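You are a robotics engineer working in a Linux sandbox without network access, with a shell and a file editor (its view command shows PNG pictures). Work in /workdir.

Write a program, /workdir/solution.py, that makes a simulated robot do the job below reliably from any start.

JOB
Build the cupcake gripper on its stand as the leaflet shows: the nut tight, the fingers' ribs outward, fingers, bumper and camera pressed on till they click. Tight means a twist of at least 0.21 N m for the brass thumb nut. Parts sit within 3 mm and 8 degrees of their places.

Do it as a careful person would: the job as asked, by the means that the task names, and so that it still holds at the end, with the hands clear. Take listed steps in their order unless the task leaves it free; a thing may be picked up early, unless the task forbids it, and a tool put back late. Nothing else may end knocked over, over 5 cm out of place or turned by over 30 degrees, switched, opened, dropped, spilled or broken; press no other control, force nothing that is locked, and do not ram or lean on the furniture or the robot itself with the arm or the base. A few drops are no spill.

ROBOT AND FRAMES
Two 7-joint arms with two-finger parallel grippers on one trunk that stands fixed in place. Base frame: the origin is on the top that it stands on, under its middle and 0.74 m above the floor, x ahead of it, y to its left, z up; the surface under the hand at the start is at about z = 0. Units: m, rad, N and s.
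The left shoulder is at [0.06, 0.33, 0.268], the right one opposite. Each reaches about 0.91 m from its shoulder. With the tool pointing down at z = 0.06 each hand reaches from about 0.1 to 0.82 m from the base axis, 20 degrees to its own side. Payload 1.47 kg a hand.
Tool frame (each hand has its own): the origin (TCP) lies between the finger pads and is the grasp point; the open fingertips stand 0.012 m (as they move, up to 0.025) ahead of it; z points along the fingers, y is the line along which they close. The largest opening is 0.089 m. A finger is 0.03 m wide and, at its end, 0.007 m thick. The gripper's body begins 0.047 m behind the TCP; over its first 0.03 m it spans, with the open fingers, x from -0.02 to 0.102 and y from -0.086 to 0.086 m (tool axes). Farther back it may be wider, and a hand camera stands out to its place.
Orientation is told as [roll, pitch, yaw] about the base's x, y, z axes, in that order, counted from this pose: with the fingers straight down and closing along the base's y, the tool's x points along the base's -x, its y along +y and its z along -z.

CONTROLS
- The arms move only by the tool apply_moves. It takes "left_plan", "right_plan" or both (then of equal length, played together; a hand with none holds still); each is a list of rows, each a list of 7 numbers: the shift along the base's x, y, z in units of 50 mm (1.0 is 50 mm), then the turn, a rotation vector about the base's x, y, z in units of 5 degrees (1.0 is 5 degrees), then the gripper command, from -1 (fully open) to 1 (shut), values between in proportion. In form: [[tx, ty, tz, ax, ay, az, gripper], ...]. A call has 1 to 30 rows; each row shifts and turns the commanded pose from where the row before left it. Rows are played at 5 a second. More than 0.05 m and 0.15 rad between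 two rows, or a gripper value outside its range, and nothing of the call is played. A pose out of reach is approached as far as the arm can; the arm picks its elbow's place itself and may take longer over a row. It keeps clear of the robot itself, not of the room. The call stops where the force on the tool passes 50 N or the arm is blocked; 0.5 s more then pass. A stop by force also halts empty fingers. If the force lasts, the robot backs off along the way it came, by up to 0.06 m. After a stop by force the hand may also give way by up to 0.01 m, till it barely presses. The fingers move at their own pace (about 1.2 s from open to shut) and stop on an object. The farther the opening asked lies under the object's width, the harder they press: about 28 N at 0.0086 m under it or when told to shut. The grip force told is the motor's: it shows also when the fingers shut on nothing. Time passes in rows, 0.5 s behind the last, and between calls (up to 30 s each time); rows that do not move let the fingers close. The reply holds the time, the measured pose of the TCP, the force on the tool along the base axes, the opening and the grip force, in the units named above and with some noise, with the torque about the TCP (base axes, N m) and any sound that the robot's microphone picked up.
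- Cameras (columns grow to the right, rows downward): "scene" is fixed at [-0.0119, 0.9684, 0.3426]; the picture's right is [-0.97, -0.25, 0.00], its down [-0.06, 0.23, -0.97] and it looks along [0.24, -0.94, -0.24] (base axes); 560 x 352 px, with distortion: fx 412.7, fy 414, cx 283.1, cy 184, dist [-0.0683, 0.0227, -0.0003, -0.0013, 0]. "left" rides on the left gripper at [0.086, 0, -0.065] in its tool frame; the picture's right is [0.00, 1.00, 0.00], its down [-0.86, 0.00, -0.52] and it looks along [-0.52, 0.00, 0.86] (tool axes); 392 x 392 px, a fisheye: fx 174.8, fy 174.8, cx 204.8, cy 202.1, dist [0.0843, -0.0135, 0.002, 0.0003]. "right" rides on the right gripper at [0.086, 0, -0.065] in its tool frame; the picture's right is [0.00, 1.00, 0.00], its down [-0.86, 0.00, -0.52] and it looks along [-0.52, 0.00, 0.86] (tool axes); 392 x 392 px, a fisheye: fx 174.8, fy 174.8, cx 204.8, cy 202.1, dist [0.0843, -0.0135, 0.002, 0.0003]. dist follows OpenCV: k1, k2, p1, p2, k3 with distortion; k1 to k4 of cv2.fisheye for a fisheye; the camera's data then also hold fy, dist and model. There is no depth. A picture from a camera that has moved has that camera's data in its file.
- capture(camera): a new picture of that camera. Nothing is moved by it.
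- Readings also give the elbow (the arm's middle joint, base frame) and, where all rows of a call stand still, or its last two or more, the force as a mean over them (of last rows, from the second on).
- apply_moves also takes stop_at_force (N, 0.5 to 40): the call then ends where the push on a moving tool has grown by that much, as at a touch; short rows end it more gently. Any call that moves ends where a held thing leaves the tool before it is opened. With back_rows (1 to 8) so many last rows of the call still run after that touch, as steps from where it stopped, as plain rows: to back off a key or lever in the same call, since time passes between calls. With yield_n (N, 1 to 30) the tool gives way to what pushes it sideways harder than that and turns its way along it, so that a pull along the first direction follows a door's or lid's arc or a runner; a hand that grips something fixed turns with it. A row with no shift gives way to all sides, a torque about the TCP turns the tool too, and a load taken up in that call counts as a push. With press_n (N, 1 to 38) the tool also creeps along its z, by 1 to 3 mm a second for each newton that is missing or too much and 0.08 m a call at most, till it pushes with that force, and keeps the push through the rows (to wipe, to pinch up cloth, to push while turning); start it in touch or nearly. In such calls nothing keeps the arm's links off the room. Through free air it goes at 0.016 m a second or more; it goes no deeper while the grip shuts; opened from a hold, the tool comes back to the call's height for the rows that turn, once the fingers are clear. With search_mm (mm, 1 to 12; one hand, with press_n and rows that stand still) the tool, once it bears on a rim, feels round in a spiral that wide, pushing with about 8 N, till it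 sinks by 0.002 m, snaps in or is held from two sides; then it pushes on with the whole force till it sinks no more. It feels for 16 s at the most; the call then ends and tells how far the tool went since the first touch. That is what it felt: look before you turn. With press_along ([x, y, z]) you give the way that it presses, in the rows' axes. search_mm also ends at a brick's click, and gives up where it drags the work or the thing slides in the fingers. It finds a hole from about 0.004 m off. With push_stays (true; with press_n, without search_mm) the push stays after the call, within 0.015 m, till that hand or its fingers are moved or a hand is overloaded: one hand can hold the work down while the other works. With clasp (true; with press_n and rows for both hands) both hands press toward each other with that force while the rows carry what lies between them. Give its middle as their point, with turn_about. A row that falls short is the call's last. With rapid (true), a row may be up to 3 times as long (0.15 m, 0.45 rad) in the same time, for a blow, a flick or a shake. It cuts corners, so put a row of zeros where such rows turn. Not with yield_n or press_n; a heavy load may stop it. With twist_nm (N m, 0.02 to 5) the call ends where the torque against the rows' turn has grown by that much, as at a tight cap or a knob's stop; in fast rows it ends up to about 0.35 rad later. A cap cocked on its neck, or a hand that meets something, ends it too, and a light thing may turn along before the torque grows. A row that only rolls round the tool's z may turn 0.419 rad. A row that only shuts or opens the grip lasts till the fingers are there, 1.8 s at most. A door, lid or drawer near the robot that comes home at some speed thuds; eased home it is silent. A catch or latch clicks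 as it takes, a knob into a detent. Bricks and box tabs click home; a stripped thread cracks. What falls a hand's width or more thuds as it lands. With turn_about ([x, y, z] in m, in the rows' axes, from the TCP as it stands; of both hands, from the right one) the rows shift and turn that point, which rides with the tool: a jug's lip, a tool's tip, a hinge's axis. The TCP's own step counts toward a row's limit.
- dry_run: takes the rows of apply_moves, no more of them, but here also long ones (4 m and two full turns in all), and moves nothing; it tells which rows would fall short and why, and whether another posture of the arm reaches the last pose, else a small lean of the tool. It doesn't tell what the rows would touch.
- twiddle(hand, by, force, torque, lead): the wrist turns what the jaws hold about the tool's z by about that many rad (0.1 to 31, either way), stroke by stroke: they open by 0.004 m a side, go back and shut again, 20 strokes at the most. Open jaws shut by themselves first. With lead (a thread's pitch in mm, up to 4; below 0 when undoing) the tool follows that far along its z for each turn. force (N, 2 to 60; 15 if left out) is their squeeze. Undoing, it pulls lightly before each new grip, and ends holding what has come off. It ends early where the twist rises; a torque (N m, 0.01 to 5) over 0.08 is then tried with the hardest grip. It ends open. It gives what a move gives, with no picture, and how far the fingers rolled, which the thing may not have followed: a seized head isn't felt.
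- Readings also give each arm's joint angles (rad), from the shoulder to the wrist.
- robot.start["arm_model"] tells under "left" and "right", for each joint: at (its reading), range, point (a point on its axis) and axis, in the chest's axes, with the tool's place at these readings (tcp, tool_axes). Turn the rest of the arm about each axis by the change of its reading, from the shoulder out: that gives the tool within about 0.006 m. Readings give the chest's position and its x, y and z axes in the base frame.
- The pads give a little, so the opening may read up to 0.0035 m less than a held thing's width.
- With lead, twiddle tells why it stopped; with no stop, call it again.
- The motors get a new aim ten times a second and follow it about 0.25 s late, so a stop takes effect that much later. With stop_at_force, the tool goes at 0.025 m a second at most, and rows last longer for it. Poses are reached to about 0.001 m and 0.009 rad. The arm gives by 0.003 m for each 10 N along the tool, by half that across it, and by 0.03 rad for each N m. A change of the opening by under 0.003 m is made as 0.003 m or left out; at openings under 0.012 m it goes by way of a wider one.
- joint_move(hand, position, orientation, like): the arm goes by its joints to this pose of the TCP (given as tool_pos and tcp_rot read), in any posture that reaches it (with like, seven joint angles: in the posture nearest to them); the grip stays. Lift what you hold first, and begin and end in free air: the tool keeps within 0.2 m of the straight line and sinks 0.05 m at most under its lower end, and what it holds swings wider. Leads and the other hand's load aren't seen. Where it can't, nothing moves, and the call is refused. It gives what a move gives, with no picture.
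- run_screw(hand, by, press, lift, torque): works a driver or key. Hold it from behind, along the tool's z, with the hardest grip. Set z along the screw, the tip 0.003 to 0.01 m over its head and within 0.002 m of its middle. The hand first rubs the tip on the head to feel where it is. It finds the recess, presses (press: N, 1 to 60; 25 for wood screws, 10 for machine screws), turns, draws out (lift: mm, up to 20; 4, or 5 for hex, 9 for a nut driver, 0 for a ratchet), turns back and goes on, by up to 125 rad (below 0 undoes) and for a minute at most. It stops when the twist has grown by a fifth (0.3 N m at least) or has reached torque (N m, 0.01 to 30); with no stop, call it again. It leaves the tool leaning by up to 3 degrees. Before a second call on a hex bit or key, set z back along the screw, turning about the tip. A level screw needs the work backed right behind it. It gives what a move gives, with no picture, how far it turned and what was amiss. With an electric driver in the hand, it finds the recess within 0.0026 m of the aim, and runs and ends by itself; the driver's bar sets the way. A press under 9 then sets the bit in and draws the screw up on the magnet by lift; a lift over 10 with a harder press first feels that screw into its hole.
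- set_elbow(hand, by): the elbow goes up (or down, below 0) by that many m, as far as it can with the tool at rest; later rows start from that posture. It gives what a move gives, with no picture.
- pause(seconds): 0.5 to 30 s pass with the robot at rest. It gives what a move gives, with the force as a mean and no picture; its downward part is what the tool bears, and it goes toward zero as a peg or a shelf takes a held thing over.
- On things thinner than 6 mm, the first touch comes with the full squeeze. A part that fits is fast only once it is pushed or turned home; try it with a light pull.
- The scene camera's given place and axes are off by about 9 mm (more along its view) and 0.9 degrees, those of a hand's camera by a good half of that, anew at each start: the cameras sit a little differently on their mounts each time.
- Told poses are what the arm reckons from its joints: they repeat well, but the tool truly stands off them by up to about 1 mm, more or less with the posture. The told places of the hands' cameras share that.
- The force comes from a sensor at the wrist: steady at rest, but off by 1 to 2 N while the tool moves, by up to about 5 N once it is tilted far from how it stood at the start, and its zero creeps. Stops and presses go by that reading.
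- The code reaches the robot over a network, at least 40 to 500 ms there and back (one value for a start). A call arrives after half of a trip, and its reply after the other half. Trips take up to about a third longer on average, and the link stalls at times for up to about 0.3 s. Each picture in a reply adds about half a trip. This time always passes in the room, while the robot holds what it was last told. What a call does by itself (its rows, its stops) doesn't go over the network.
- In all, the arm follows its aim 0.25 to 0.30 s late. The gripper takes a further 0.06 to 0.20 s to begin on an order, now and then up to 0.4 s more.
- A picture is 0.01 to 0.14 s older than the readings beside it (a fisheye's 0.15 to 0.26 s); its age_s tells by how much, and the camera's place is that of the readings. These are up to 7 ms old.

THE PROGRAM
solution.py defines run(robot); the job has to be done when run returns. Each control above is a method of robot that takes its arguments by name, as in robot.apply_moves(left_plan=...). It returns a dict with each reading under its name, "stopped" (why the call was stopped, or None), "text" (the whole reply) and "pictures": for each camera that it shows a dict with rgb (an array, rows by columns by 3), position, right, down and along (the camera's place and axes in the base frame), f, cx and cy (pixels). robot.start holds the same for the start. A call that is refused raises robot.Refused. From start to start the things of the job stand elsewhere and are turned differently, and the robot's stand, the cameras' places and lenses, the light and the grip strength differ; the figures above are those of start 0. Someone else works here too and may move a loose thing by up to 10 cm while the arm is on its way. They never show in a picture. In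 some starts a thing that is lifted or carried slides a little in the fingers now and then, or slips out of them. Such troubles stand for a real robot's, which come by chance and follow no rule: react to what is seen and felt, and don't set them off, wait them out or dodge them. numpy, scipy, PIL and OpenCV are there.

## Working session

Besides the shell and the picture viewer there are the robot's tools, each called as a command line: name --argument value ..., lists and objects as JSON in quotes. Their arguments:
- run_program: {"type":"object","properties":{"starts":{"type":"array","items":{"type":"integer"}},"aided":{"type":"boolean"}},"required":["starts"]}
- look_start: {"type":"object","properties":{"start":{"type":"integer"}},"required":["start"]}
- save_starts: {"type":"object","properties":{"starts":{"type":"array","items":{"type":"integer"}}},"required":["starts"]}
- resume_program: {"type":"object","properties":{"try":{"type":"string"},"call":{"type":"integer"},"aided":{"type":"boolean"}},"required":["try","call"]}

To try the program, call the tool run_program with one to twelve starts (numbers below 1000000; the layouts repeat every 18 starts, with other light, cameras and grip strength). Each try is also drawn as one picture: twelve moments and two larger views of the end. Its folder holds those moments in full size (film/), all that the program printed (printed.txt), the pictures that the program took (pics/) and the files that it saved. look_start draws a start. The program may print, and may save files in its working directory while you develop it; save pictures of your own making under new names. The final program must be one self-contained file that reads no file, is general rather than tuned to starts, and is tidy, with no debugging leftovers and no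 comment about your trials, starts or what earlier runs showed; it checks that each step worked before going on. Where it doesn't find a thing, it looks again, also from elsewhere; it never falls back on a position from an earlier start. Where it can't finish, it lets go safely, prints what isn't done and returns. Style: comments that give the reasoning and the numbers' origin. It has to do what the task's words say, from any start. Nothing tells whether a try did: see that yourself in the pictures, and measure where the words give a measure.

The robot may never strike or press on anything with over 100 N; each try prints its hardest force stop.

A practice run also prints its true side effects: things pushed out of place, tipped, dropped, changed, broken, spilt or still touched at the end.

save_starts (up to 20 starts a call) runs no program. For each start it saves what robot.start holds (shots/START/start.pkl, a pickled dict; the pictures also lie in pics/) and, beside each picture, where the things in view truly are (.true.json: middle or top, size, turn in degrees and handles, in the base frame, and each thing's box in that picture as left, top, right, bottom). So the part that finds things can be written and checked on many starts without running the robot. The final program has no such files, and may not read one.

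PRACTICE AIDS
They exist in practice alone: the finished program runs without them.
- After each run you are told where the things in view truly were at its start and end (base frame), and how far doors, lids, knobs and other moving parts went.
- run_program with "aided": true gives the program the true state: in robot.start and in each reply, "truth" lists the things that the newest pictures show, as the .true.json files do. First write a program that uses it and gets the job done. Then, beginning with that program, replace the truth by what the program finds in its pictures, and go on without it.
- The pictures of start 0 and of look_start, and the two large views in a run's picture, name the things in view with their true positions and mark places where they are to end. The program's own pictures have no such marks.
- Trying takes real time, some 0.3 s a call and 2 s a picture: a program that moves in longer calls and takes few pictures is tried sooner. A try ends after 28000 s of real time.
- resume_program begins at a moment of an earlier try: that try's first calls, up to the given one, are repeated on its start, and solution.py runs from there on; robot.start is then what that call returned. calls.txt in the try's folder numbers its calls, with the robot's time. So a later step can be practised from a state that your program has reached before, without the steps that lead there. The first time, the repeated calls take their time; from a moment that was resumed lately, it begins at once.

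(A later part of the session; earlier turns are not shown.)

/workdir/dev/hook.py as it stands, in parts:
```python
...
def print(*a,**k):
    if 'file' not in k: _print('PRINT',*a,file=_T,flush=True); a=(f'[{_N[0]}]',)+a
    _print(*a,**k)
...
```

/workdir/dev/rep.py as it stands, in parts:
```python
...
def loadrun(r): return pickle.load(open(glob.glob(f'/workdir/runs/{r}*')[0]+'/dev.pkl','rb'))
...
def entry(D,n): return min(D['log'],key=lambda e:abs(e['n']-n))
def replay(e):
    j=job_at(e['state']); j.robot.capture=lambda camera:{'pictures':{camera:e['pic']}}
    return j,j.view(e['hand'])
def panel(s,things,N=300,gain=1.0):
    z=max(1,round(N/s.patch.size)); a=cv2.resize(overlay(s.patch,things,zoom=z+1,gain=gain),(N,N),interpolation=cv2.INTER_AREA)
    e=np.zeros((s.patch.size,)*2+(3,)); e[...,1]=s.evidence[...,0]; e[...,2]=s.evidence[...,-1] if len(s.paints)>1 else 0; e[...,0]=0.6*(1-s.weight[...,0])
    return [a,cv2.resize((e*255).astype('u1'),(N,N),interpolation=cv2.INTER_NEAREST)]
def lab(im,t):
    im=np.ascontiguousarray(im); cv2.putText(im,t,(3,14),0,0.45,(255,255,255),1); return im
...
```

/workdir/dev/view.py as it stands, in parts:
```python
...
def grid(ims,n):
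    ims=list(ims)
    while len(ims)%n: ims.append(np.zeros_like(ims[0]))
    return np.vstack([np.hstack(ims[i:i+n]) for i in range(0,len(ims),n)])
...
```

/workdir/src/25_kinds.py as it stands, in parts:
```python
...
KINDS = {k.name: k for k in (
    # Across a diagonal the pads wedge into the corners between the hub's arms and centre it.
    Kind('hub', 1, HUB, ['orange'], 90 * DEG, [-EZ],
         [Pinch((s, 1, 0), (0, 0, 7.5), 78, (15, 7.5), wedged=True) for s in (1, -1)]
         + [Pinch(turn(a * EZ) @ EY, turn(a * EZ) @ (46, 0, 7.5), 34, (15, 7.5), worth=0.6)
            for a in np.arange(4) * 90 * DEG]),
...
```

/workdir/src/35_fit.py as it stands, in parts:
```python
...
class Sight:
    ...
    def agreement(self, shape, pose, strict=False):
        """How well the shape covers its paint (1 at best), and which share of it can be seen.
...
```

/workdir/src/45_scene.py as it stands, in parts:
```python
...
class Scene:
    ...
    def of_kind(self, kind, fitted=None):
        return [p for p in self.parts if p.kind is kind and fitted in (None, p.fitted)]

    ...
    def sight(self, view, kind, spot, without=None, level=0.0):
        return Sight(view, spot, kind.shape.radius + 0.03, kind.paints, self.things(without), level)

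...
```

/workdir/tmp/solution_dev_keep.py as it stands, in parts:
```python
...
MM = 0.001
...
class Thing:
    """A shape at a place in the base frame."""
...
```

```bash
cd /workdir && cat src/45_scene.py; cat src/40_finders.py
```

```text
# --------------------------------------------------------------------------
# What is known of the table
# --------------------------------------------------------------------------

CELL = 0.02
CELLS = np.stack(np.meshgrid(np.arange(-0.24, 1.0, CELL), np.arange(-0.8, 0.81, CELL), [0.0], indexing='ij'), -1)[:, :, 0]
SIGHT_RANGE = 0.6       # from farther off the nut is under 8 pixels wide
WORKPLACE = 0.62        # radius about the stand; beyond it are other tables, with other jobs' parts
SURE = 0.95             # a part's outline matches by up to 0.94 in a wrong rest too
CLOSE = 0.27            # from nearer than this a part's place is good to 1 or 2 mm


class Scene:
    """The fixed things and the parts, kept up to date with every picture."""

    def __init__(self):
        self.stand = self.leaflet = self.board = None
        self.parts = []
        self.seen = np.zeros(CELLS.shape[:2], bool)     # searched for parts
        self.bare = np.zeros(CELLS.shape[:2], bool)     # seen to be table top

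    def things(self, *without):
        fixed = [self.stand, self.board] + ([self.leaflet, Thing(BENCH, self.leaflet.pose)] if self.leaflet else [])
        return ROBOT_BODY + [t for t in fixed + self.parts if t and t not in without]

    def of_kind(self, kind, fitted=None):
        return [p for p in self.parts if p.kind is kind and fitted in (None, p.fitted)]

    def all_fitted(self, kind):
        return len(self.of_kind(kind, fitted=True)) == kind.count

    def missing(self):
        return [kind for kind in KINDS.values() if len(self.of_kind(kind)) < kind.count]

    def in_range(self, points):
        return np.linalg.norm((points - self.stand.middle)[..., :2], axis=-1) < WORKPLACE

    def update(self, view):
        if self.board is None:
            self.board = find_board([view], self.things())
        for part in [p for p in self.parts if not p.fitted]:
            if self.all_fitted(part.kind) or not self.follow(part, view):
                self.parts.remove(part)
        self.discover(view)

    def forget_doubtful(self, part):
        """A shadow, or a finger's black foot, is now and then taken for a part. Those next to a
        part that overlap it or are one too many are forgotten; a near look finds real ones again."""
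        for other in [p for p in self.parts if p is not part and not p.fitted]:
            gap = other.distance(carried(part.pose, part.kind.skin)).min()
            if gap < -2 * MM or (gap < 0.08 and len(self.of_kind(other.kind)) > other.kind.count):
                self.parts.remove(other)

    def sight(self, view, kind, spot, without=None, level=0.0):
        return Sight(view, spot, kind.shape.radius + 0.03, kind.paints, self.things(without), level)

    def follow(self, part, view):
        """Corrects a part's pose by a view; False if that shows it isn't there."""
        kind, distance = part.kind, np.linalg.norm(part.middle - view.eye)
        if distance > SIGHT_RANGE or (part.middle - view.eye) @ view.pose[:3, 2] < 0.3 * distance:
            return True
        sight = self.sight(view, kind, part.middle, part)
        match, visible = sight.agreement(kind.shape, part.pose)
        distance /= min(1, visible + 0.3)       # a view of half of it is worth less
        if visible < 0.4 or distance > max(part.seen_from, 0.2):
            return visible * (0.45 - match) < 0.15      # the more of it shows, the better it has to match
        pose = refine([sight], kind.shape, part.pose, freedoms_of(kind, part.pose))[0]
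        refined = sight.agreement(kind.shape, pose, strict=True)[0]
        if match < 0.6 or (refined > 0.88 and part.apart(pose) > 4 * MM):       # it has been moved
            part.sights = []
        # One picture can mislead: from afar, end-on, in shade or with a glint. So which way round
        # the part lies is decided anew, together with the best near picture so far.
        sights = [sight] + part.sights
        if refined < SURE or distance < 0.8 * part.seen_from:
            pose = self.recognise(sights, kind, part.middle, [kind.rest_of(part.pose)] if part.handled else kind.usual)
        if pose is None:        # what was only made out from afar has to stand up to a near look
            return visible * (0.6 - match) < 0.15 and not distance < CLOSE < part.seen_from
        part.pose, part.seen_from = kind.twin(pose, part.pose), distance
        if distance < CLOSE:
            part.sights = [max(sights, key=lambda s: s.agreement(kind.shape, pose)[0])]
        return True

    def follow_hub(self, view):
        """The hub has about 2 degrees of play on the stand, and all that is on it turns along."""
        riders, axis = [p for p in self.parts if p.fitted and p.kind.name != 'camera'], self.stand.pose
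        whole = Shape(*[Piece(carried(inverse(axis) @ p.pose, piece.corners) / MM, piece.paint)
                        for p in riders for piece in p.shape.pieces])
        sight = Sight(view, riders[0].middle, 0.095, ['orange'], self.things(*riders), riders[0].pose[2, 3])
        pose = refine([sight], whole, axis)[0]
        play = yaw_of(inverse(axis) @ pose)
        if sight.agreement(whole, pose)[0] > 0.55 and abs(play) < 6 * DEG:
            for rider in riders:
                rider.pose = axis @ flat(0, 0, play) @ inverse(axis) @ rider.pose

    def shows_fitted(self, part, view):
        """False if a view shows that a fitted part isn't in its place."""
        self.follow_hub(view)
        sight = self.sight(view, part.kind, part.middle, part, level=part.pose[2, 3] + 0.012)
        match, visible = sight.agreement(part.shape, part.pose)
        return match > 0.5 or visible < 0.2

    def recognise(self, sights, kind, spot, rests):
        """The pose of a part near a spot, or None; the first picture is the newest.
        Rests other than those given must fit clearly better."""
        pose, cost = identify(sights, kind, spot, rests)
        others = [r for r in range(len(kind.rests)) if r not in rests]
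        near = np.linalg.norm(spot - sights[0].patch.view.eye) < CLOSE
        if others and 0.45 < sights[0].agreement(kind.shape, pose, strict=True)[0] < (SURE if near else 0.7):
            other, other_cost = identify(sights, kind, spot, others)
            pose = other if other_cost < 0.7 * cost else pose
        match, visible = sights[0].agreement(kind.shape, pose, strict=True)
        return pose if match > 0.7 and visible > 0.45 else None

    def discover(self, view):
        """Looks for new parts: about as much paint as one or a few would show, with table around it."""
        patch, free = map_of(view, 12 * MM, view.eye[2] / 200, self.things())
        points = patch.points(*np.indices(free.shape)[::-1])
        free &= (np.linalg.norm(points - view.eye, axis=-1) < SIGHT_RANGE) & self.in_range(points)
        table, blue = (patch.evidence(paint) > 0.5 for paint in ('table', 'blue'))
        self.note_cells(patch, free, table)
        for kind in KINDS.values():
            if self.all_fitted(kind):
                continue
            labels, _ = ndimage.label(ndimage.binary_opening(free & (patch.evidence(kind.paints[0]) > 0.5)))
            for index in np.nonzero(np.bincount(labels.ravel())[1:] * patch.step ** 2 > 0.15 * kind.shape.radius ** 2)[0]:
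                blob = labels == index + 1
                away = cv2.distanceTransform((~blob).astype(np.uint8), cv2.DIST_L2, 3) * patch.step
                around = free & (away > 6 * MM) & (away < 25 * MM)
                if blob.sum() * patch.step ** 2 > 10 * kind.shape.radius ** 2 or table[around].sum() < 0.5 * around.sum() + 5:
                    continue
                if kind.name == 'camera' and (free & blue)[away < 6 * MM].sum() > 0.1 * blob.sum():     # a finger's foot
                    continue
                spot = patch.points(*np.argwhere(blob & free).mean(0)[::-1]) if (blob & free).any() else None
                pose = None if spot is None else self.recognise([self.sight(view, kind, spot)], kind, spot, kind.usual)
                if pose is not None and gaps(carried(pose[None], kind.skin), 0, self.things(), table=False)[0] > -8 * MM:
                    self.parts.append(Part(kind, pose, max(np.linalg.norm(spot - view.eye), 0.2)))
                    free &= ~patch.cover(self.parts[-1:], 4 * MM)

    def note_cells(self, patch, free, table):
        cols, rows = np.round(patch.spots(CELLS.reshape(-1, 3) + 12 * MM * EZ)).astype(int).T
        inside = (np.minimum(cols, rows) >= 0) & (np.maximum(cols, rows) < patch.size)
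        whole = cv2.distanceTransform(free.astype(np.uint8), cv2.DIST_L2, 3) * patch.step > CELL / 2
        for cells, mask in ((self.seen, whole), (self.bare, free & table)):
            cells.ravel()[inside] |= mask[rows[inside], cols[inside]]

    def clearance(self, *without):
        """How far each cell is from the nearest thing, up to 0.13 m."""
        points = CELLS.reshape(-1, 1, 3) + 8 * MM * EZ
        return gaps(points, 0, self.things(*without), 0.13, table=False).reshape(CELLS.shape[:2])

    def free_spots(self, part):
        """Other places to set a part down: on the table, with room around them, near the stand.
        Those within 0.2 m of a column come last, since the robot's guard may keep a hand from them."""
        room = self.clearance(part)
        on_table = ndimage.binary_erosion(ndimage.binary_fill_holes(self.bare | (room < 0.04)), iterations=3)
        cramped = sum(np.linalg.norm(CELLS - column.pose[:3, 3], axis=-1) < 0.2 for column in ROBOT_BODY[1:])
        scores = room - 0.25 * np.linalg.norm(CELLS - self.stand.pose[:3, 3], axis=-1) - 0.3 * cramped
        good = on_table & (room > part.kind.shape.radius + 0.015) & (CELLS[..., 0] > 0.15) \
            & (np.linalg.norm(CELLS, axis=-1) < 0.65) & (np.linalg.norm(CELLS - part.middle, axis=-1) > 0.05)
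        spots = []
        for cell in CELLS[good][np.argsort(-scores[good])]:
            if len(spots) < 6 and all(np.linalg.norm(cell - spot) > 0.09 for spot in spots):
                spots.append(cell)
        return spots


# --------------------------------------------------------------------------
# Finding the stand, the leaflet and the board
# --------------------------------------------------------------------------

ROBOT_BODY = [Thing(MAST, np.eye(4))] + [Thing(COLUMN, flat(0.06, y, 0)) for y in (0.33, -0.33)]


def map_of(view, height, step, known, margin=4 * MM):
    """A view as a map on a level plane, and where nothing known stands in the way on it."""
    half = 1.5 * (view.eye[2] - height)     # out to 56 degrees from straight down
    patch = Patch(view, np.array([*view.eye[:2], height]), half, int(2 * half / step), level=True)
    return patch, patch.shown & ~patch.cover(view.own + known, margin)


def plate_guesses(view):
    """Grey spots of the plate's size with the table around them, as (score, place)."""
    patch, free = map_of(view, PLATE_TOP, 4 * MM, ROBOT_BODY, 15 * MM)
    radius = np.hypot(*np.indices((81, 81)) - 40) * patch.step
    core, ring = radius < 0.07, abs(radius - 0.135) < 0.02      # the plate's corners are at 0.107
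    grey = np.where(free, patch.evidence('grey'), 0.5).astype(np.float32)
    scores = cv2.filter2D(grey, -1, core / core.sum() - ring / ring.sum(), borderType=cv2.BORDER_REPLICATE)
    peaks = np.argwhere((scores == ndimage.maximum_filter(scores, 41)) & (scores > 0.45))
    return [(scores[row, col], patch.points(col, row)) for row, col in peaks]


def hole_spots(view, centre):
    """The middles of the small dark spots around a place, on the plane of the plate's top."""
    patch = Patch(view, np.array([*centre[:2], PLATE_TOP]), 0.14, 400, level=True)
    light = blurred(patch.rgb.mean(-1), 1)
    depth = 1 - light / (cv2.morphologyEx(light, cv2.MORPH_CLOSE, np.ones((15, 15))) + 1)
    peak = ndimage.maximum_filter(depth, 15)
    labels, count = ndimage.label((depth > 0.5 * peak) & (peak > 0.15))
    usable = patch.shown & ~patch.cover(view.own, 8 * MM)
    spots = []
    for index, where in enumerate(ndimage.find_objects(labels), 1):
        blob = labels[where] == index
        # The holes are about 5 mm wide.
        if 10 < blob.sum() * (patch.step / MM) ** 2 < 50 and max(blob.shape) < 13 and usable[where].all():
            row, col = ndimage.center_of_mass(depth[where] * blob)
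            spots.append(patch.points(col + where[1].start, row + where[0].start))
    return np.array(spots).reshape(-1, 3)


def hole_grid(spots):
    """The plate's frame (x toward some corner) from the spots, or None. The camera's height
    may be 7 % off before it is calibrated, so the pitch is sought too, and given as a share."""
    if len(spots) < 40:
        return None
    places = spots[:, 0] + 1j * spots[:, 1]
    steps = (HOLE_PITCH * np.arange(0.9, 1.1, 0.01)[:, None] * np.exp(1j * np.arange(0, 90, 0.5) * DEG)).ravel()
    counted = places / steps[:, None]
    phases = np.exp(2j * np.pi * counted.real).mean(1), np.exp(2j * np.pi * counted.imag).mean(1)
    best = np.argmax(np.minimum(abs(phases[0]), abs(phases[1])))
    offset = (np.angle(phases[0][best]) + 1j * np.angle(phases[1][best])) / (2 * np.pi)
    index = np.round(counted[best] - offset)
    index = index[abs(counted[best] - offset - index) < 0.2]
    if len(index) < 40:
        return None
    # The 12 x 12 window that holds most holes must be the only one, or a rim row is unseen.
    start = np.round(index.mean()) + 0.5 + 0.5j
    middles = (start + np.arange(-4, 4)[:, None] + 1j * np.arange(-4, 4)).ravel()
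    off = index - middles[:, None]
    counts = (np.maximum(abs(off.real), abs(off.imag)) < 6).sum(1)
    if counts.max() < 40 or counts.max() - np.sort(counts)[-2] < 3:
        return None
    middle = (middles[counts.argmax()] + offset) * steps[best]
    return flat(middle.real, middle.imag, np.angle(steps[best]) + 45 * DEG), abs(steps[best]) / HOLE_PITCH


def holes_at(spots, plate, scale=1.0):
    """Which spots are holes, and those holes' true places in the stand's frame."""
    square = turn(45 * DEG * EZ)
    index = (carried(inverse(plate), spots) @ square.T)[:, :2] / (HOLE_PITCH * scale)
    nearest = np.floor(index) + 0.5
    good = (abs(index - nearest).max(1) < 0.2) & (abs(nearest).max(1) < 6) & (abs(nearest).min(1) < 5)
    return good, np.column_stack([nearest[good] * HOLE_PITCH, np.full(good.sum(), PLATE_TOP)]) @ square


def calibrate(views, centre):
    """A hand camera sits up to 15 mm and a degree off its told place. Its error and the
    plate's frame follow together from the holes as seen from several sides.
    Gives (correction, plate, holes seen by each view), or None."""
    seen, first = [], None
    for view in views:
        spots = hole_spots(view, centre)
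        grid = hole_grid(spots)
        if grid:
            first = grid[0] if first is None else first
            yaw = yaw_of(first) + wrap(yaw_of(grid[0]) - yaw_of(first), 90 * DEG)
            good, holes = holes_at(spots, flat(*grid[0][:2, 3], yaw), grid[1])
            seen.append((view, holes, view.pixels(spots[good])))
    if len(seen) < 3:
        return None

    def errors(x):
        mount, plate = frame(turn(x[3:6]), x[:3]), flat(*x[6:])
        return [view.pixels(carried(plate, holes), view.told @ mount) - pixels for view, holes, pixels in seen]

    x = np.array([0, 0, 0, 0, 0, 0, *first[:2, 3], yaw_of(first)])
    while len(seen) >= 3:
        x = least_squares(lambda x: np.concatenate(errors(x), axis=None), x, loss='soft_l1', f_scale=0.5, x_scale='jac').x
        sizes = [np.median(np.linalg.norm(e, axis=1)) for e in errors(x)]
        if max(sizes) < 1.5:        # pixels; a grid counted a row off is 10 or more out
            sides = np.array([view.told[:2, 0] for view, _, _ in seen])
            aside = np.array([(x[6:8] - view.told[:2, 3]) @ view.told[:2, 0] for view, _, _ in seen])
            if np.linalg.norm(sides.mean(0)) > 0.6 or np.ptp(aside) < 0.07:
                return None         # too much alike to tell the camera's error from the plate's place
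            return frame(turn(x[3:6]), x[:3]), flat(*x[6:]), [(view, holes) for view, holes, _ in seen]
        del seen[int(np.argmax(sizes))]
    return None


def bracket_side(plate, seen):
    """The stand's frame: of the plate's four turns, the one whose bracket hides no hole that was seen."""
    def clashes(stand):
        count = 0
        for view, holes in seen:
            holes = carried(plate, holes)
            crossings = holes + (view.eye - holes) * (BRACKET.middle[2] - PLATE_TOP) / (view.eye[2] - PLATE_TOP)
            count += (Thing(Shape(BRACKET), stand).distance(crossings) < 0).sum()
        return count
    return min((plate @ flat(0, 0, k * 90 * DEG) for k in range(4)), key=clashes)


def find_leaflet(views, stand):
    """The leaflet faces the stand, so the nearest point of the largest pale area is on its foot."""
    known, best = ROBOT_BODY + [stand], (0, None)
    for view in views:
        patch, free = map_of(view, 0, 5 * MM, known, 20 * MM)
        labels, count = ndimage.label(ndimage.binary_opening(free & (patch.evidence('white') > 0.5), iterations=4))
        for index in range(1, count + 1):
            points = patch.points(*np.nonzero(labels == index)[::-1]) - stand.pose[:3, 3]
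            away = np.linalg.norm(points, axis=1)
            area = (away < 0.4).sum() * patch.step ** 2
            if area > max(best[0], 0.015):
                best = area, points[away < away.min() + 15 * MM].mean(0)
    if best[1] is None:
        return None
    pose = flat(*(stand.pose[:2, 3] + best[1][:2]), np.arctan2(best[1][1], best[1][0]))
    sights = [Sight(view, pose[:3, 3], 0.4, ['white'], known, size=128) for view in views]
    sights = sorted(sights, key=lambda s: -s.agreement(LEAFLET, pose)[1])[:4]
    for _ in range(3):
        pose = refine(sights, LEAFLET, pose)[0]
    return Thing(LEAFLET, pose) if max(s.agreement(LEAFLET, pose)[0] for s in sights) > 0.7 else None


def find_board(views, known):
    """The board differs little from the table in hue: it is matched as a pattern, a third
    brighter than the table, with four dark slots 50 mm apart."""
    best = (0.6, None)
    for view in views:
        patch, free = map_of(view, 15 * MM, 4 * MM, known)
        plain = free & (np.maximum(patch.evidence('orange'), patch.evidence('white')) < 0.5)
        red = np.where(plain, patch.rgb[..., 0] / view.table[0], 1).astype(np.float32)
        red = np.pad(red, 33, constant_values=1)
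        offsets = (np.indices((67, 67))[::-1] - 33).transpose(1, 2, 0) * patch.step @ patch.axes[:2, :2].T
        for yaw in np.arange(0, 180, 5) * DEG:
            along, across = abs(offsets @ turn(yaw * EZ)[:2, :2]).transpose(2, 0, 1) / MM
            slots = (abs(abs(along - 50) - 25) < 6.5) & (across < 9.5)
            pattern = blurred(1 + 0.35 * ((along < 112) & (across < 33)) - 0.9 * slots, 0.7)
            scores = cv2.matchTemplate(red, pattern, cv2.TM_CCOEFF_NORMED)
            row, col = np.unravel_index(scores.argmax(), scores.shape)
            if scores.max() > best[0]:
                best = scores.max(), Thing(BOARD, flat(*patch.points(col, row)[:2], yaw))
    return best[1]
```

```bash
cd /workdir && grep -n "CHOSE\|PRINT\|STATE" runs/032_start61/trace.txt | cut -c1-170 | sed -n 1,60p; ls runs/032_start61/pics/*.png | tr '\n' ' ' | cut -c1-1500
```

```text
109:STATE 92 hub
110:CHOSE hub@[730.4, -81.9, 7.5] y87 r0 d0.26 right pinch0 lean0 open89 cost1.7/0.3 final=True goal[569.7, -39.9, 66.0] cpu15
135:STATE 112 mount
136:CHOSE mount@[545.3, 42.8, 19.0] y-37 r0 d0.25 right pinch0 lean10 open30 cost0.9/1.4 final=False goal[502.4, 281.4, 0.0] cpu17
151:PRINT Trying again: the hand touched something on its way in.
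152:STATE 120 mount
161:CHOSE mount@[545.3, 42.8, 19.0] y-37 r0 d1.00 left pinch0 lean10 open30 cost2.4/0.2 final=False goal[498.6, 277.6, 0.0] cpu21
184:PRINT Trying again: the hand touched something on its way in.
185:STATE 144 mount
196:CHOSE mount@[545.3, 42.8, 19.0] y-37 r0 d1.00 right pinch0 lean10 open30 cost0.9/0.5 final=False goal[501.4, 282.4, 0.0] cpu26
215:PRINT Trying again: the hand touched something on its way in.
216:STATE 169 mount
222:CHOSE mount@[545.3, 42.8, 19.0] y-37 r0 d1.00 left pinch0 lean10 open30 cost1.1/0.5 final=False goal[500.0, 277.3, 0.0] cpu31
241:PRINT Trying again: the hand touched something on its way in.
242:STATE 190 mount
264:CHOSE mount@[663.1, 115.1, 19.0] y-167 r0 d0.20 left pinch0 lean0 open44 cost0.2/0.5 final=True goal[524.7, -40.1, 68.0] cpu53
287:STATE 227 mount
311:CHOSE mount@[615.1, 52.9, 19.0] y16 r0 d0.22 right pinch0 lean0 open44 cost0.3/0.4 final=True goal[614.7, -39.9, 68.0] cpu75
346:STATE 277 mount
365:CHOSE mount@[872.1, -56.4, 19.0] y134 r0 d0.15 right pinch2 lean45 open70 cost3.5/1.4 final=False goal[600.0, 202.8, 0.0] cpu101
385:PRINT Trying again: the place for the mount is taken.
395:STATE 317 mount
413:CHOSE mount@[479.6, 280.5, 19.0] y90 r0 d0.20 left pinch0 lean0 open44 cost0.4/0.5 final=True goal[569.5, 5.1, 68.0] cpu125
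447:STATE 360 mount
469:PRINT Trying again: no untried grip is left for the mount.
470:STATE 379 mount
478:CHOSE mount@[545.3, 42.8, 19.0] y-37 r0 d1.00 right pinch0 lean10 open30 cost0.9/1.4 final=False goal[502.4, 281.4, 0.0] cpu149
501:PRINT Trying again: the hand touched something on its way in.
502:STATE 401 mount
509:CHOSE mount@[545.3, 42.8, 19.0] y-37 r0 d1.00 left pinch0 lean10 open30 cost2.4/0.2 final=False goal[498.6, 277.6, 0.0] cpu153
532:PRINT Trying again: the hand touched something on its way in.
533:STATE 423 mount
543:CHOSE mount@[545.3, 42.8, 19.0] y-37 r0 d1.00 right pinch0 lean10 open30 cost0.9/0.5 final=False goal[501.4, 282.4, 0.0] cpu158
560:PRINT Trying again: the hand touched something on its way in.
561:STATE 448 mount
567:CHOSE mount@[545.3, 42.8, 19.0] y-37 r0 d1.00 left pinch0 lean10 open30 cost1.1/0.5 final=False goal[500.0, 277.3, 0.0] cpu161
584:PRINT Trying again: the hand touched something on its way in.
585:STATE 469 mount
607:PRINT Trying again: no untried grip is left for the mount.
608:STATE 488 mount
616:CHOSE mount@[545.3, 42.8, 19.0] y-37 r0 d1.00 right pinch0 lean10 open30 cost0.9/1.4 final=False goal[502.4, 281.4, 0.0] cpu184
639:PRINT Trying again: the hand touched something on its way in.
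640:STATE 510 mount
647:CHOSE mount@[545.3, 42.8, 19.0] y-37 r0 d1.00 left pinch0 lean10 open30 cost2.4/0.2 final=False goal[498.6, 277.6, 0.0] cpu189
670:PRINT Trying again: the hand touched something on its way in.
671:STATE 532 mount
681:CHOSE mount@[545.3, 42.8, 19.0] y-37 r0 d1.00 right pinch0 lean10 open30 cost0.9/0.5 final=False goal[501.4, 282.4, 0.0] cpu194
698:PRINT Trying again: the hand touched something on its way in.
699:STATE 557 mount
705:CHOSE mount@[545.3, 42.8, 19.0] y-37 r0 d1.00 left pinch0 lean10 open30 cost1.1/0.5 final=False goal[500.0, 277.3, 0.0] cpu197
722:PRINT Trying again: the hand touched something on its way in.
723:STATE 578 mount
745:PRINT Trying again: no untried grip is left for the mount.
746:STATE 597 mount
754:CHOSE mount@[545.3, 42.8, 19.0] y-37 r0 d1.00 right pinch0 lean10 open30 cost0.9/1.4 final=False goal[502.4, 281.4, 0.0] cpu221
777:PRINT Trying again: the hand touched something on its way in.
778:STATE 619 mount
785:CHOSE mount@[545.3, 42.8, 19.0] y-37 r0 d1.00 left pinch0 lean10 open30 cost2.4/0.2 final=False goal[498.6, 277.6, 0.0] cpu226
808:PRINT Trying again: the hand touched something on its way in.
809:STATE 641 mount
runs/032_start61/pics/000_left.png runs/032_start61/pics/000_right.png runs/032_start61/pics/000_scene.png runs/032_start61/pics/011_left.png runs/032_start61/pics/015_left.png runs/032_start61/pics/019_left.png runs/032_start61/pics/022_left.png runs/032_start61/pics/027_left.png runs/032_start61/pics/034_left.png runs/032_start61/pics/050_right.png runs/032_start61/pics/052_right.png runs/032_start61/pics/055_right.png runs/032_start61/pics/057_right.png runs/032_start61/pics/059_right.png runs/032_start61/pics/064_right.png runs/032_start61/pics/077_left.png runs/032_start61/pics/088_right.png runs/032_start61/pics/095_right.png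 runs/032_start61/pics/1000_left.png runs/032_start61/pics/1014_right.png runs/032_start61/pics/1017_right.png runs/032_start61/pics/1022_right.png runs/032_start61/pics/1025_right.png runs/032_start61/pics/1038_left.png runs/032_start61/pics/103_right.png runs/032_start61/pics/1041_left.png runs/032_start61/pics/1047_left.png runs/032_start61/pics/1050_left.png runs/032_start61/pics/1063_right.png runs/032_start61/pics/1067_right.png runs/032_start61/pics/1071_right.png runs/032_start61/pics/1074_right.png runs/032_start61/pics/1087_left.png runs/032_start61/pics/1090_left.png runs/032_start61/pics/110_right.png runs/032_start61/pics/114_right.png runs/032_start61/pics/119_right.png runs/032_start61/pics/132_right.png runs/032_start61/pics/137_right.png runs/032_start61/pics/143_right.png runs/032_start61/pics/146_right.png runs/032_start61/pics/15
```

View /workdir/runs/032_start61/film.png

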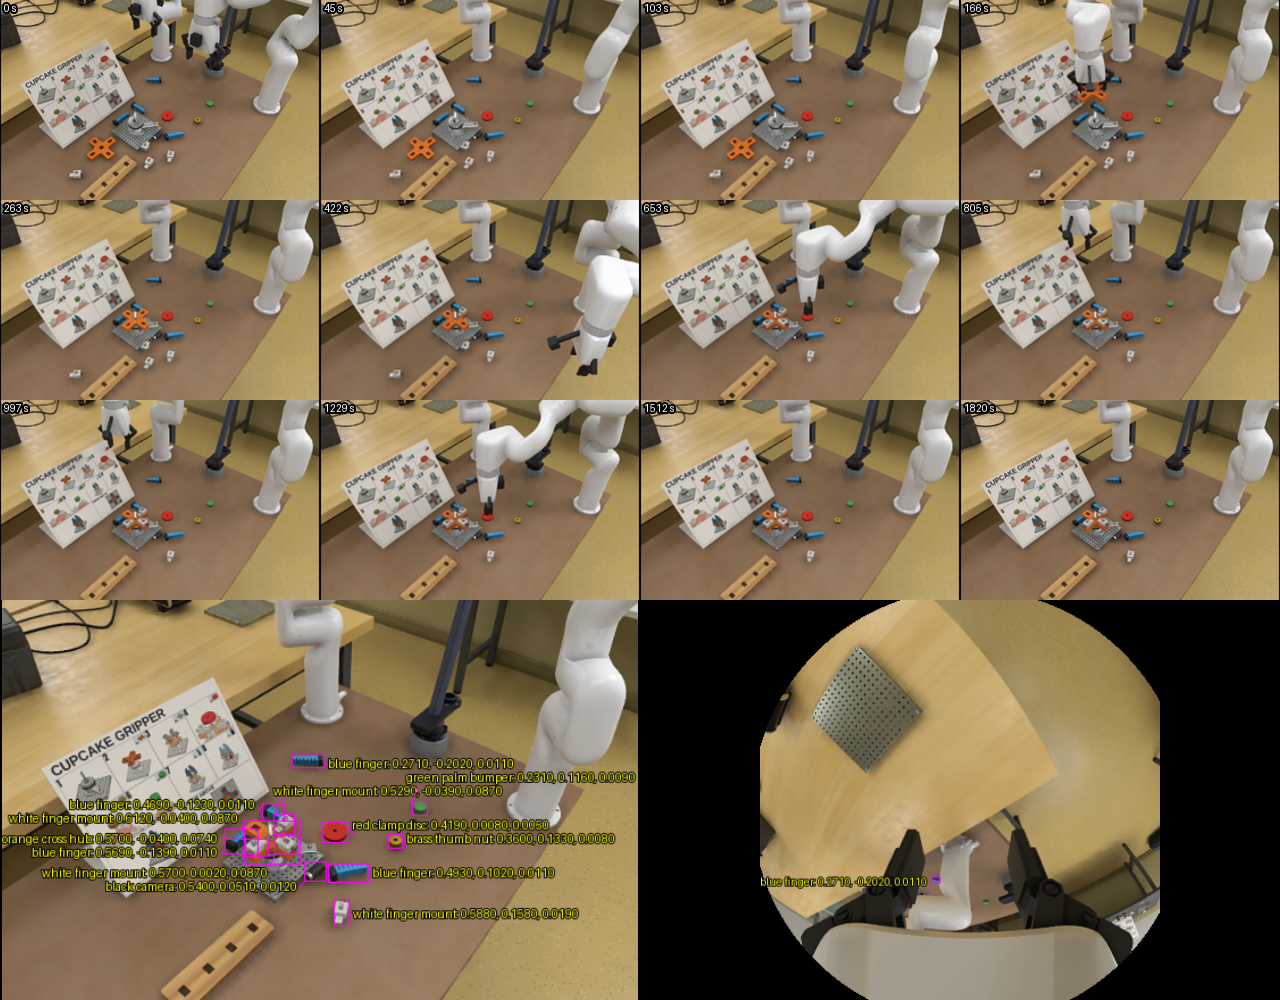

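```bash
cd /workdir && cat tmp/v.py; cat dev/rep.py | head -90; grep -n "capture" runs/032_start61/trace.txt | sed -n 14,30p; cat src/35_fit.py
```

```text
exec(open('dev/rep.py').read())
# v.py run:n:kind:x,y ...
ims=[]
for a in sys.argv[1:]:
    r,n,k,xy=a.split(':'); D=loadrun(r); e=entry(D,int(n)); j,v=replay(e); k=KINDS[k]; spot=np.array([*map(float,xy.split(',')),12][:3])*MM
    near=[p for p in j.scene.of_kind(k) if np.linalg.norm((p.middle-spot)[:2])<0.03]; p=near[0] if near else None
    s=j.scene.sight(v,k,spot,p)
    out=[]
    for rest in range(len(k.rests)):
        pose,c=identify([s],k,spot,[rest]); out.append((round(c),rest,np.round(np.array(s.agreement(k.shape,pose),float),2).tolist(),pose))
    out.sort(key=lambda o:o[0]); print(a,e['n'],'dist %.2f'%np.linalg.norm(v.eye-spot),[o[:3] for o in out[:3]], p and np.round(np.array(s.agreement(k.shape,p.pose),float),2))
    ims+=[lab(x,f"{r} {e['n']}") for x in panel(s,[Thing(k.shape,out[0][3])],N=300)]
wr('tmp/a.png',grid(ims,min(len(ims),6)))
exec(open('/workdir/dev/load.py').read())
import time
_h=open('/workdir/dev/hook.py').read(); exec(_h[_h.index('def _restore'):_h.index('def _after')]); exec(_h[_h.index('def _ps'):_h.index('def _saw')])
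def loadrun(r): return pickle.load(open(glob.glob(f'/workdir/runs/{r}*')[0]+'/dev.pkl','rb'))
class Fake:
    class Refused(Exception): pass
    def __init__(s,st): s.start={**st['reading'],**st['start']}
def job_at(st):
    j=Job(Fake(st)); _restore(j,st); return j
def entry(D,n): return min(D['log'],key=lambda e:abs(e['n']-n))
def replay(e):
    j=job_at(e['state']); j.robot.capture=lambda camera:{'pictures':{camera:e['pic']}}
    return j,j.view(e['hand'])
def panel(s,things,N=300,gain=1.0):
    z=max(1,round(N/s.patch.size)); a=cv2.resize(overlay(s.patch,things,zoom=z+1,gain=gain),(N,N),interpolation=cv2.INTER_AREA)
    e=np.zeros((s.patch.size,)*2+(3,)); e[...,1]=s.evidence[...,0]; e[...,2]=s.evidence[...,-1] if len(s.paints)>1 else 0; e[...,0]=0.6*(1-s.weight[...,0])
    return [a,cv2.resize((e*255).astype('u1'),(N,N),interpolation=cv2.INTER_NEAREST)]
def lab(im,t):
    im=np.ascontiguousarray(im); cv2.putText(im,t,(3,14),0,0.45,(255,255,255),1); return im
def truth_parts(e,name=None):
    return [Part(*truepose(t),0) for t in e['truth'] or [] if any(n in t['name'] for n in KINDS) and 'leaf' not in t['name'] and (name is None or truepose(t)[0].name==name)]
86:71 capture right
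91:76 capture right
98:83 capture right
104:89 capture right
107:92 capture right
115:97 capture right
128:108 capture right
133:112 capture right
141:117 capture right
147:120 capture right
157:125 capture right
160:128 capture right
174:141 capture left
180:144 capture left
191:150 capture left
195:153 capture left
209:166 capture right


# --------------------------------------------------------------------------
# Finding a shape's pose: draw it, and move it till it covers its paint in the pictures
# --------------------------------------------------------------------------

class Sight:
    """One picture's evidence for some paints around a place. Pixels don't count where another
    thing could hide the shape (it reaches above `level`) or be taken for it."""

    def __init__(self, view, centre, half, paints, others, level=0.0, size=None):
        pixel = np.linalg.norm(centre - view.eye) / view.data['f']
        self.patch = Patch(view, centre, half, size or int(np.clip(2.4 * half / pixel, 48, 128)))
        self.paints, self.softness = paints, 0.9 * pixel / self.patch.step
        self.evidence = np.dstack([self.patch.evidence(p) for p in paints])
        free = self.patch.shown & ~self.patch.cover(view.own, 2 * MM + 2 * pixel)

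        def disturbs(paint):
            alike = 'grey' if paint in GREYS else paint
            return lambda piece, top: top > level + 3 * MM or shows_as(piece.paint, alike)
        self.free = np.dstack([free & ~self.patch.cover(others, 0.5 * MM + 1.5 * pixel, disturbs(p))
                               for p in paints]).astype(np.float32)
        self.weight = self.free
        if 'white' in paints and level == 0:
            # A white face in shade looks just like a shadow on the table, so dark pixels hardly count.
            light = self.patch.rgb.mean(-1, keepdims=True)
            self.weight = self.free * (1 - 0.85 * ramp(light / (np.median(light) + 1e-3), 0.9, 0.7) * (1 - self.evidence))

    def drawn(self, shape, pose):
        return blurred(self.patch.draw(shape, pose, self.paints), self.softness)

    def misfit(self, shape, pose):
        return self.weight * (self.drawn(shape, pose) - self.evidence)

    def agreement(self, shape, pose, strict=False):
        """How well the shape covers its paint (1 at best), and which share of it can be seen.
        If strict, dark pixels don't get the benefit of the doubt."""
        drawn, weight = self.drawn(shape, pose), self.free if strict else self.weight
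        near = weight * (blurred(drawn.max(-1), 3 * MM / self.patch.step) > 0.05)[..., None]
        both = (near * drawn * self.evidence).sum()
        return (2 * both / ((near * (drawn ** 2 + self.evidence ** 2)).sum() + 1e-6),
                (weight * drawn).sum() / (drawn.sum() + 1e-6))

    def best_shift(self, shape, pose):
        """The pose moved over the table to where it covers most paint, and what it gains."""
        reach = self.patch.size // 4
        gain = np.pad(self.weight * (2 * self.evidence - 1), ((reach, reach), (reach, reach), (0, 0)))
        scores = cv2.matchTemplate(gain, self.patch.draw(shape, pose, self.paints), cv2.TM_CCORR)
        row, col = np.unravel_index(scores.argmax(), scores.shape)
        middle, eye = carried(pose, shape.middle), self.patch.view.eye
        ray = self.patch.points(*(self.patch.spots(middle)[0] + (col - reach, row - reach))) - eye
        return shifted(pose, eye + ray * (middle[0, 2] - eye[2]) / ray[2] - middle[0]), scores.max()


ON_TABLE = np.eye(6)[[0, 1, 5]]     # freedoms as (shift, turn): along x and y, about z


def refine(sights, shape, pose, freedoms=ON_TABLE):
    """Gauss-Newton steps on the misfit, first widely blurred. Gives the pose and its cost."""
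    step = 0.7 * max(s.patch.step for s in sights)
    scaled = freedoms * step * np.repeat([1, 1.5 / shape.radius], 3)

    def moved(start, amounts):
        twist, middle = amounts @ scaled, carried(start, shape.middle)[0]
        return frame(turn(twist[3:]), middle + twist[:3]) @ shifted(start, -middle)

    def misfit(at, blur):
        return np.concatenate([blurred(s.misfit(shape, at), blur).ravel() for s in sights])

    for blur in (2.5, 0.7):
        error = misfit(pose, blur)
        for _ in range(8):
            slopes = np.array([misfit(moved(pose, a), blur) - misfit(moved(pose, -a), blur)
                               for a in np.eye(len(scaled))]) / 2
            normal = slopes @ slopes.T
            amounts = -np.linalg.solve(normal + (0.003 * normal.max() + 1e-6) * np.eye(len(scaled)), slopes @ error)
            trial = moved(pose, amounts.clip(-5, 5))
            trial_error = misfit(trial, blur)
            if trial_error @ trial_error >= error @ error:
                break
            pose, error = trial, trial_error
            if abs(amounts).max() < 0.08:
                break
    return pose, float(error @ error)


def freedoms_of(kind, pose):
    return ON_TABLE[:2] if kind.period == 0 and abs(pose[2, 2]) > 0.9 else ON_TABLE


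def identify(sights, kind, spot, rests, level=0.0):
    """The best pose of a part near a spot, over the given rests and all turns, and its cost."""
    trials = []
    for rest in rests:
        on_end = abs(kind.rests[rest][2, 2]) > 0.9
        period = kind.period if on_end and kind.period < 6 else 360 * DEG
        for yaw in np.arange(0, max(period, 0.01), 15 * DEG):
            pose, gain = sights[0].best_shift(kind.shape, kind.lying(rest, spot, yaw, level))
            trials.append((-gain, rest, yaw, pose))
    chosen = []
    for _, rest, yaw, pose in sorted(trials, key=lambda t: t[0]):
        rivals = [y for r, y, _ in chosen if r == rest]
        if len(rivals) < (3 if len(rests) < 3 else 2) and all(abs(wrap(yaw - y)) > 50 * DEG for y in rivals):
            chosen.append((rest, yaw, pose))
    return min((refine(sights, kind.shape, pose, freedoms_of(kind, pose)) for _, _, pose in chosen),
               key=lambda result: result[1])
```

```bash
cd /workdir && cat > tmp/ph.py <<'E'
exec(open('dev/rep.py').read())
import sys
D=loadrun(sys.argv[1]); k=KINDS[sys.argv[2]]; spot=np.array([*map(float,sys.argv[3].split(',')),19])*MM
ims=[]
for n in map(int,sys.argv[4:]):
    e=entry(D,n); j,v=replay(e)
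    near=[p for p in j.scene.of_kind(k) if np.linalg.norm((p.middle-spot)[:2])<0.03]
    if not near: 
        s=j.scene.sight(v,k,spot); ims+=[lab(x,f"{e['n']}") for x in panel(s,[],N=240)]; print(e['n'],'none');continue
    p=near[0]; s=j.scene.sight(v,k,p.middle,p)
    print(e['n'],'dist %.2f'%np.linalg.norm(v.eye-p.middle),'from %.2f'%p.seen_from,np.round(s.agreement(k.shape,p.pose),2),np.round(s.agreement(k.shape,p.pose,True),2))
    ims+=[lab(x,f"{e['n']}") for x in panel(s,[Thing(k.shape,p.pose)],N=240)]
wr('tmp/a.png',grid(ims,min(len(ims),6)))
E
export OMP_NUM_THREADS=1; python3 tmp/ph.py 032_start61 mount 545,43 9 45 50 55 60 117 120 125 128 141 144 150
```

```text
9 none
44 none
48 none
52 none
62 dist 0.53 from 0.25 [0.06 0.01] [0.02 0.07]
117 dist 0.17 from 0.27 [0.72 0.19] [0.56 0.37]
120 dist 0.17 from 1.00 [0.7  0.18] [0.52 0.37]
125 dist 0.20 from 1.00 [0.65 0.25] [0.42 0.68]
128 dist 0.24 from 1.00 [0.75 0.29] [0.58 0.61]
141 dist 0.16 from 1.00 [0.73 0.19] [0.57 0.37]
144 dist 0.16 from 1.00 [0.71 0.19] [0.54 0.37]
150 dist 0.20 from 1.00 [0.67 0.26] [0.45 0.68]
```

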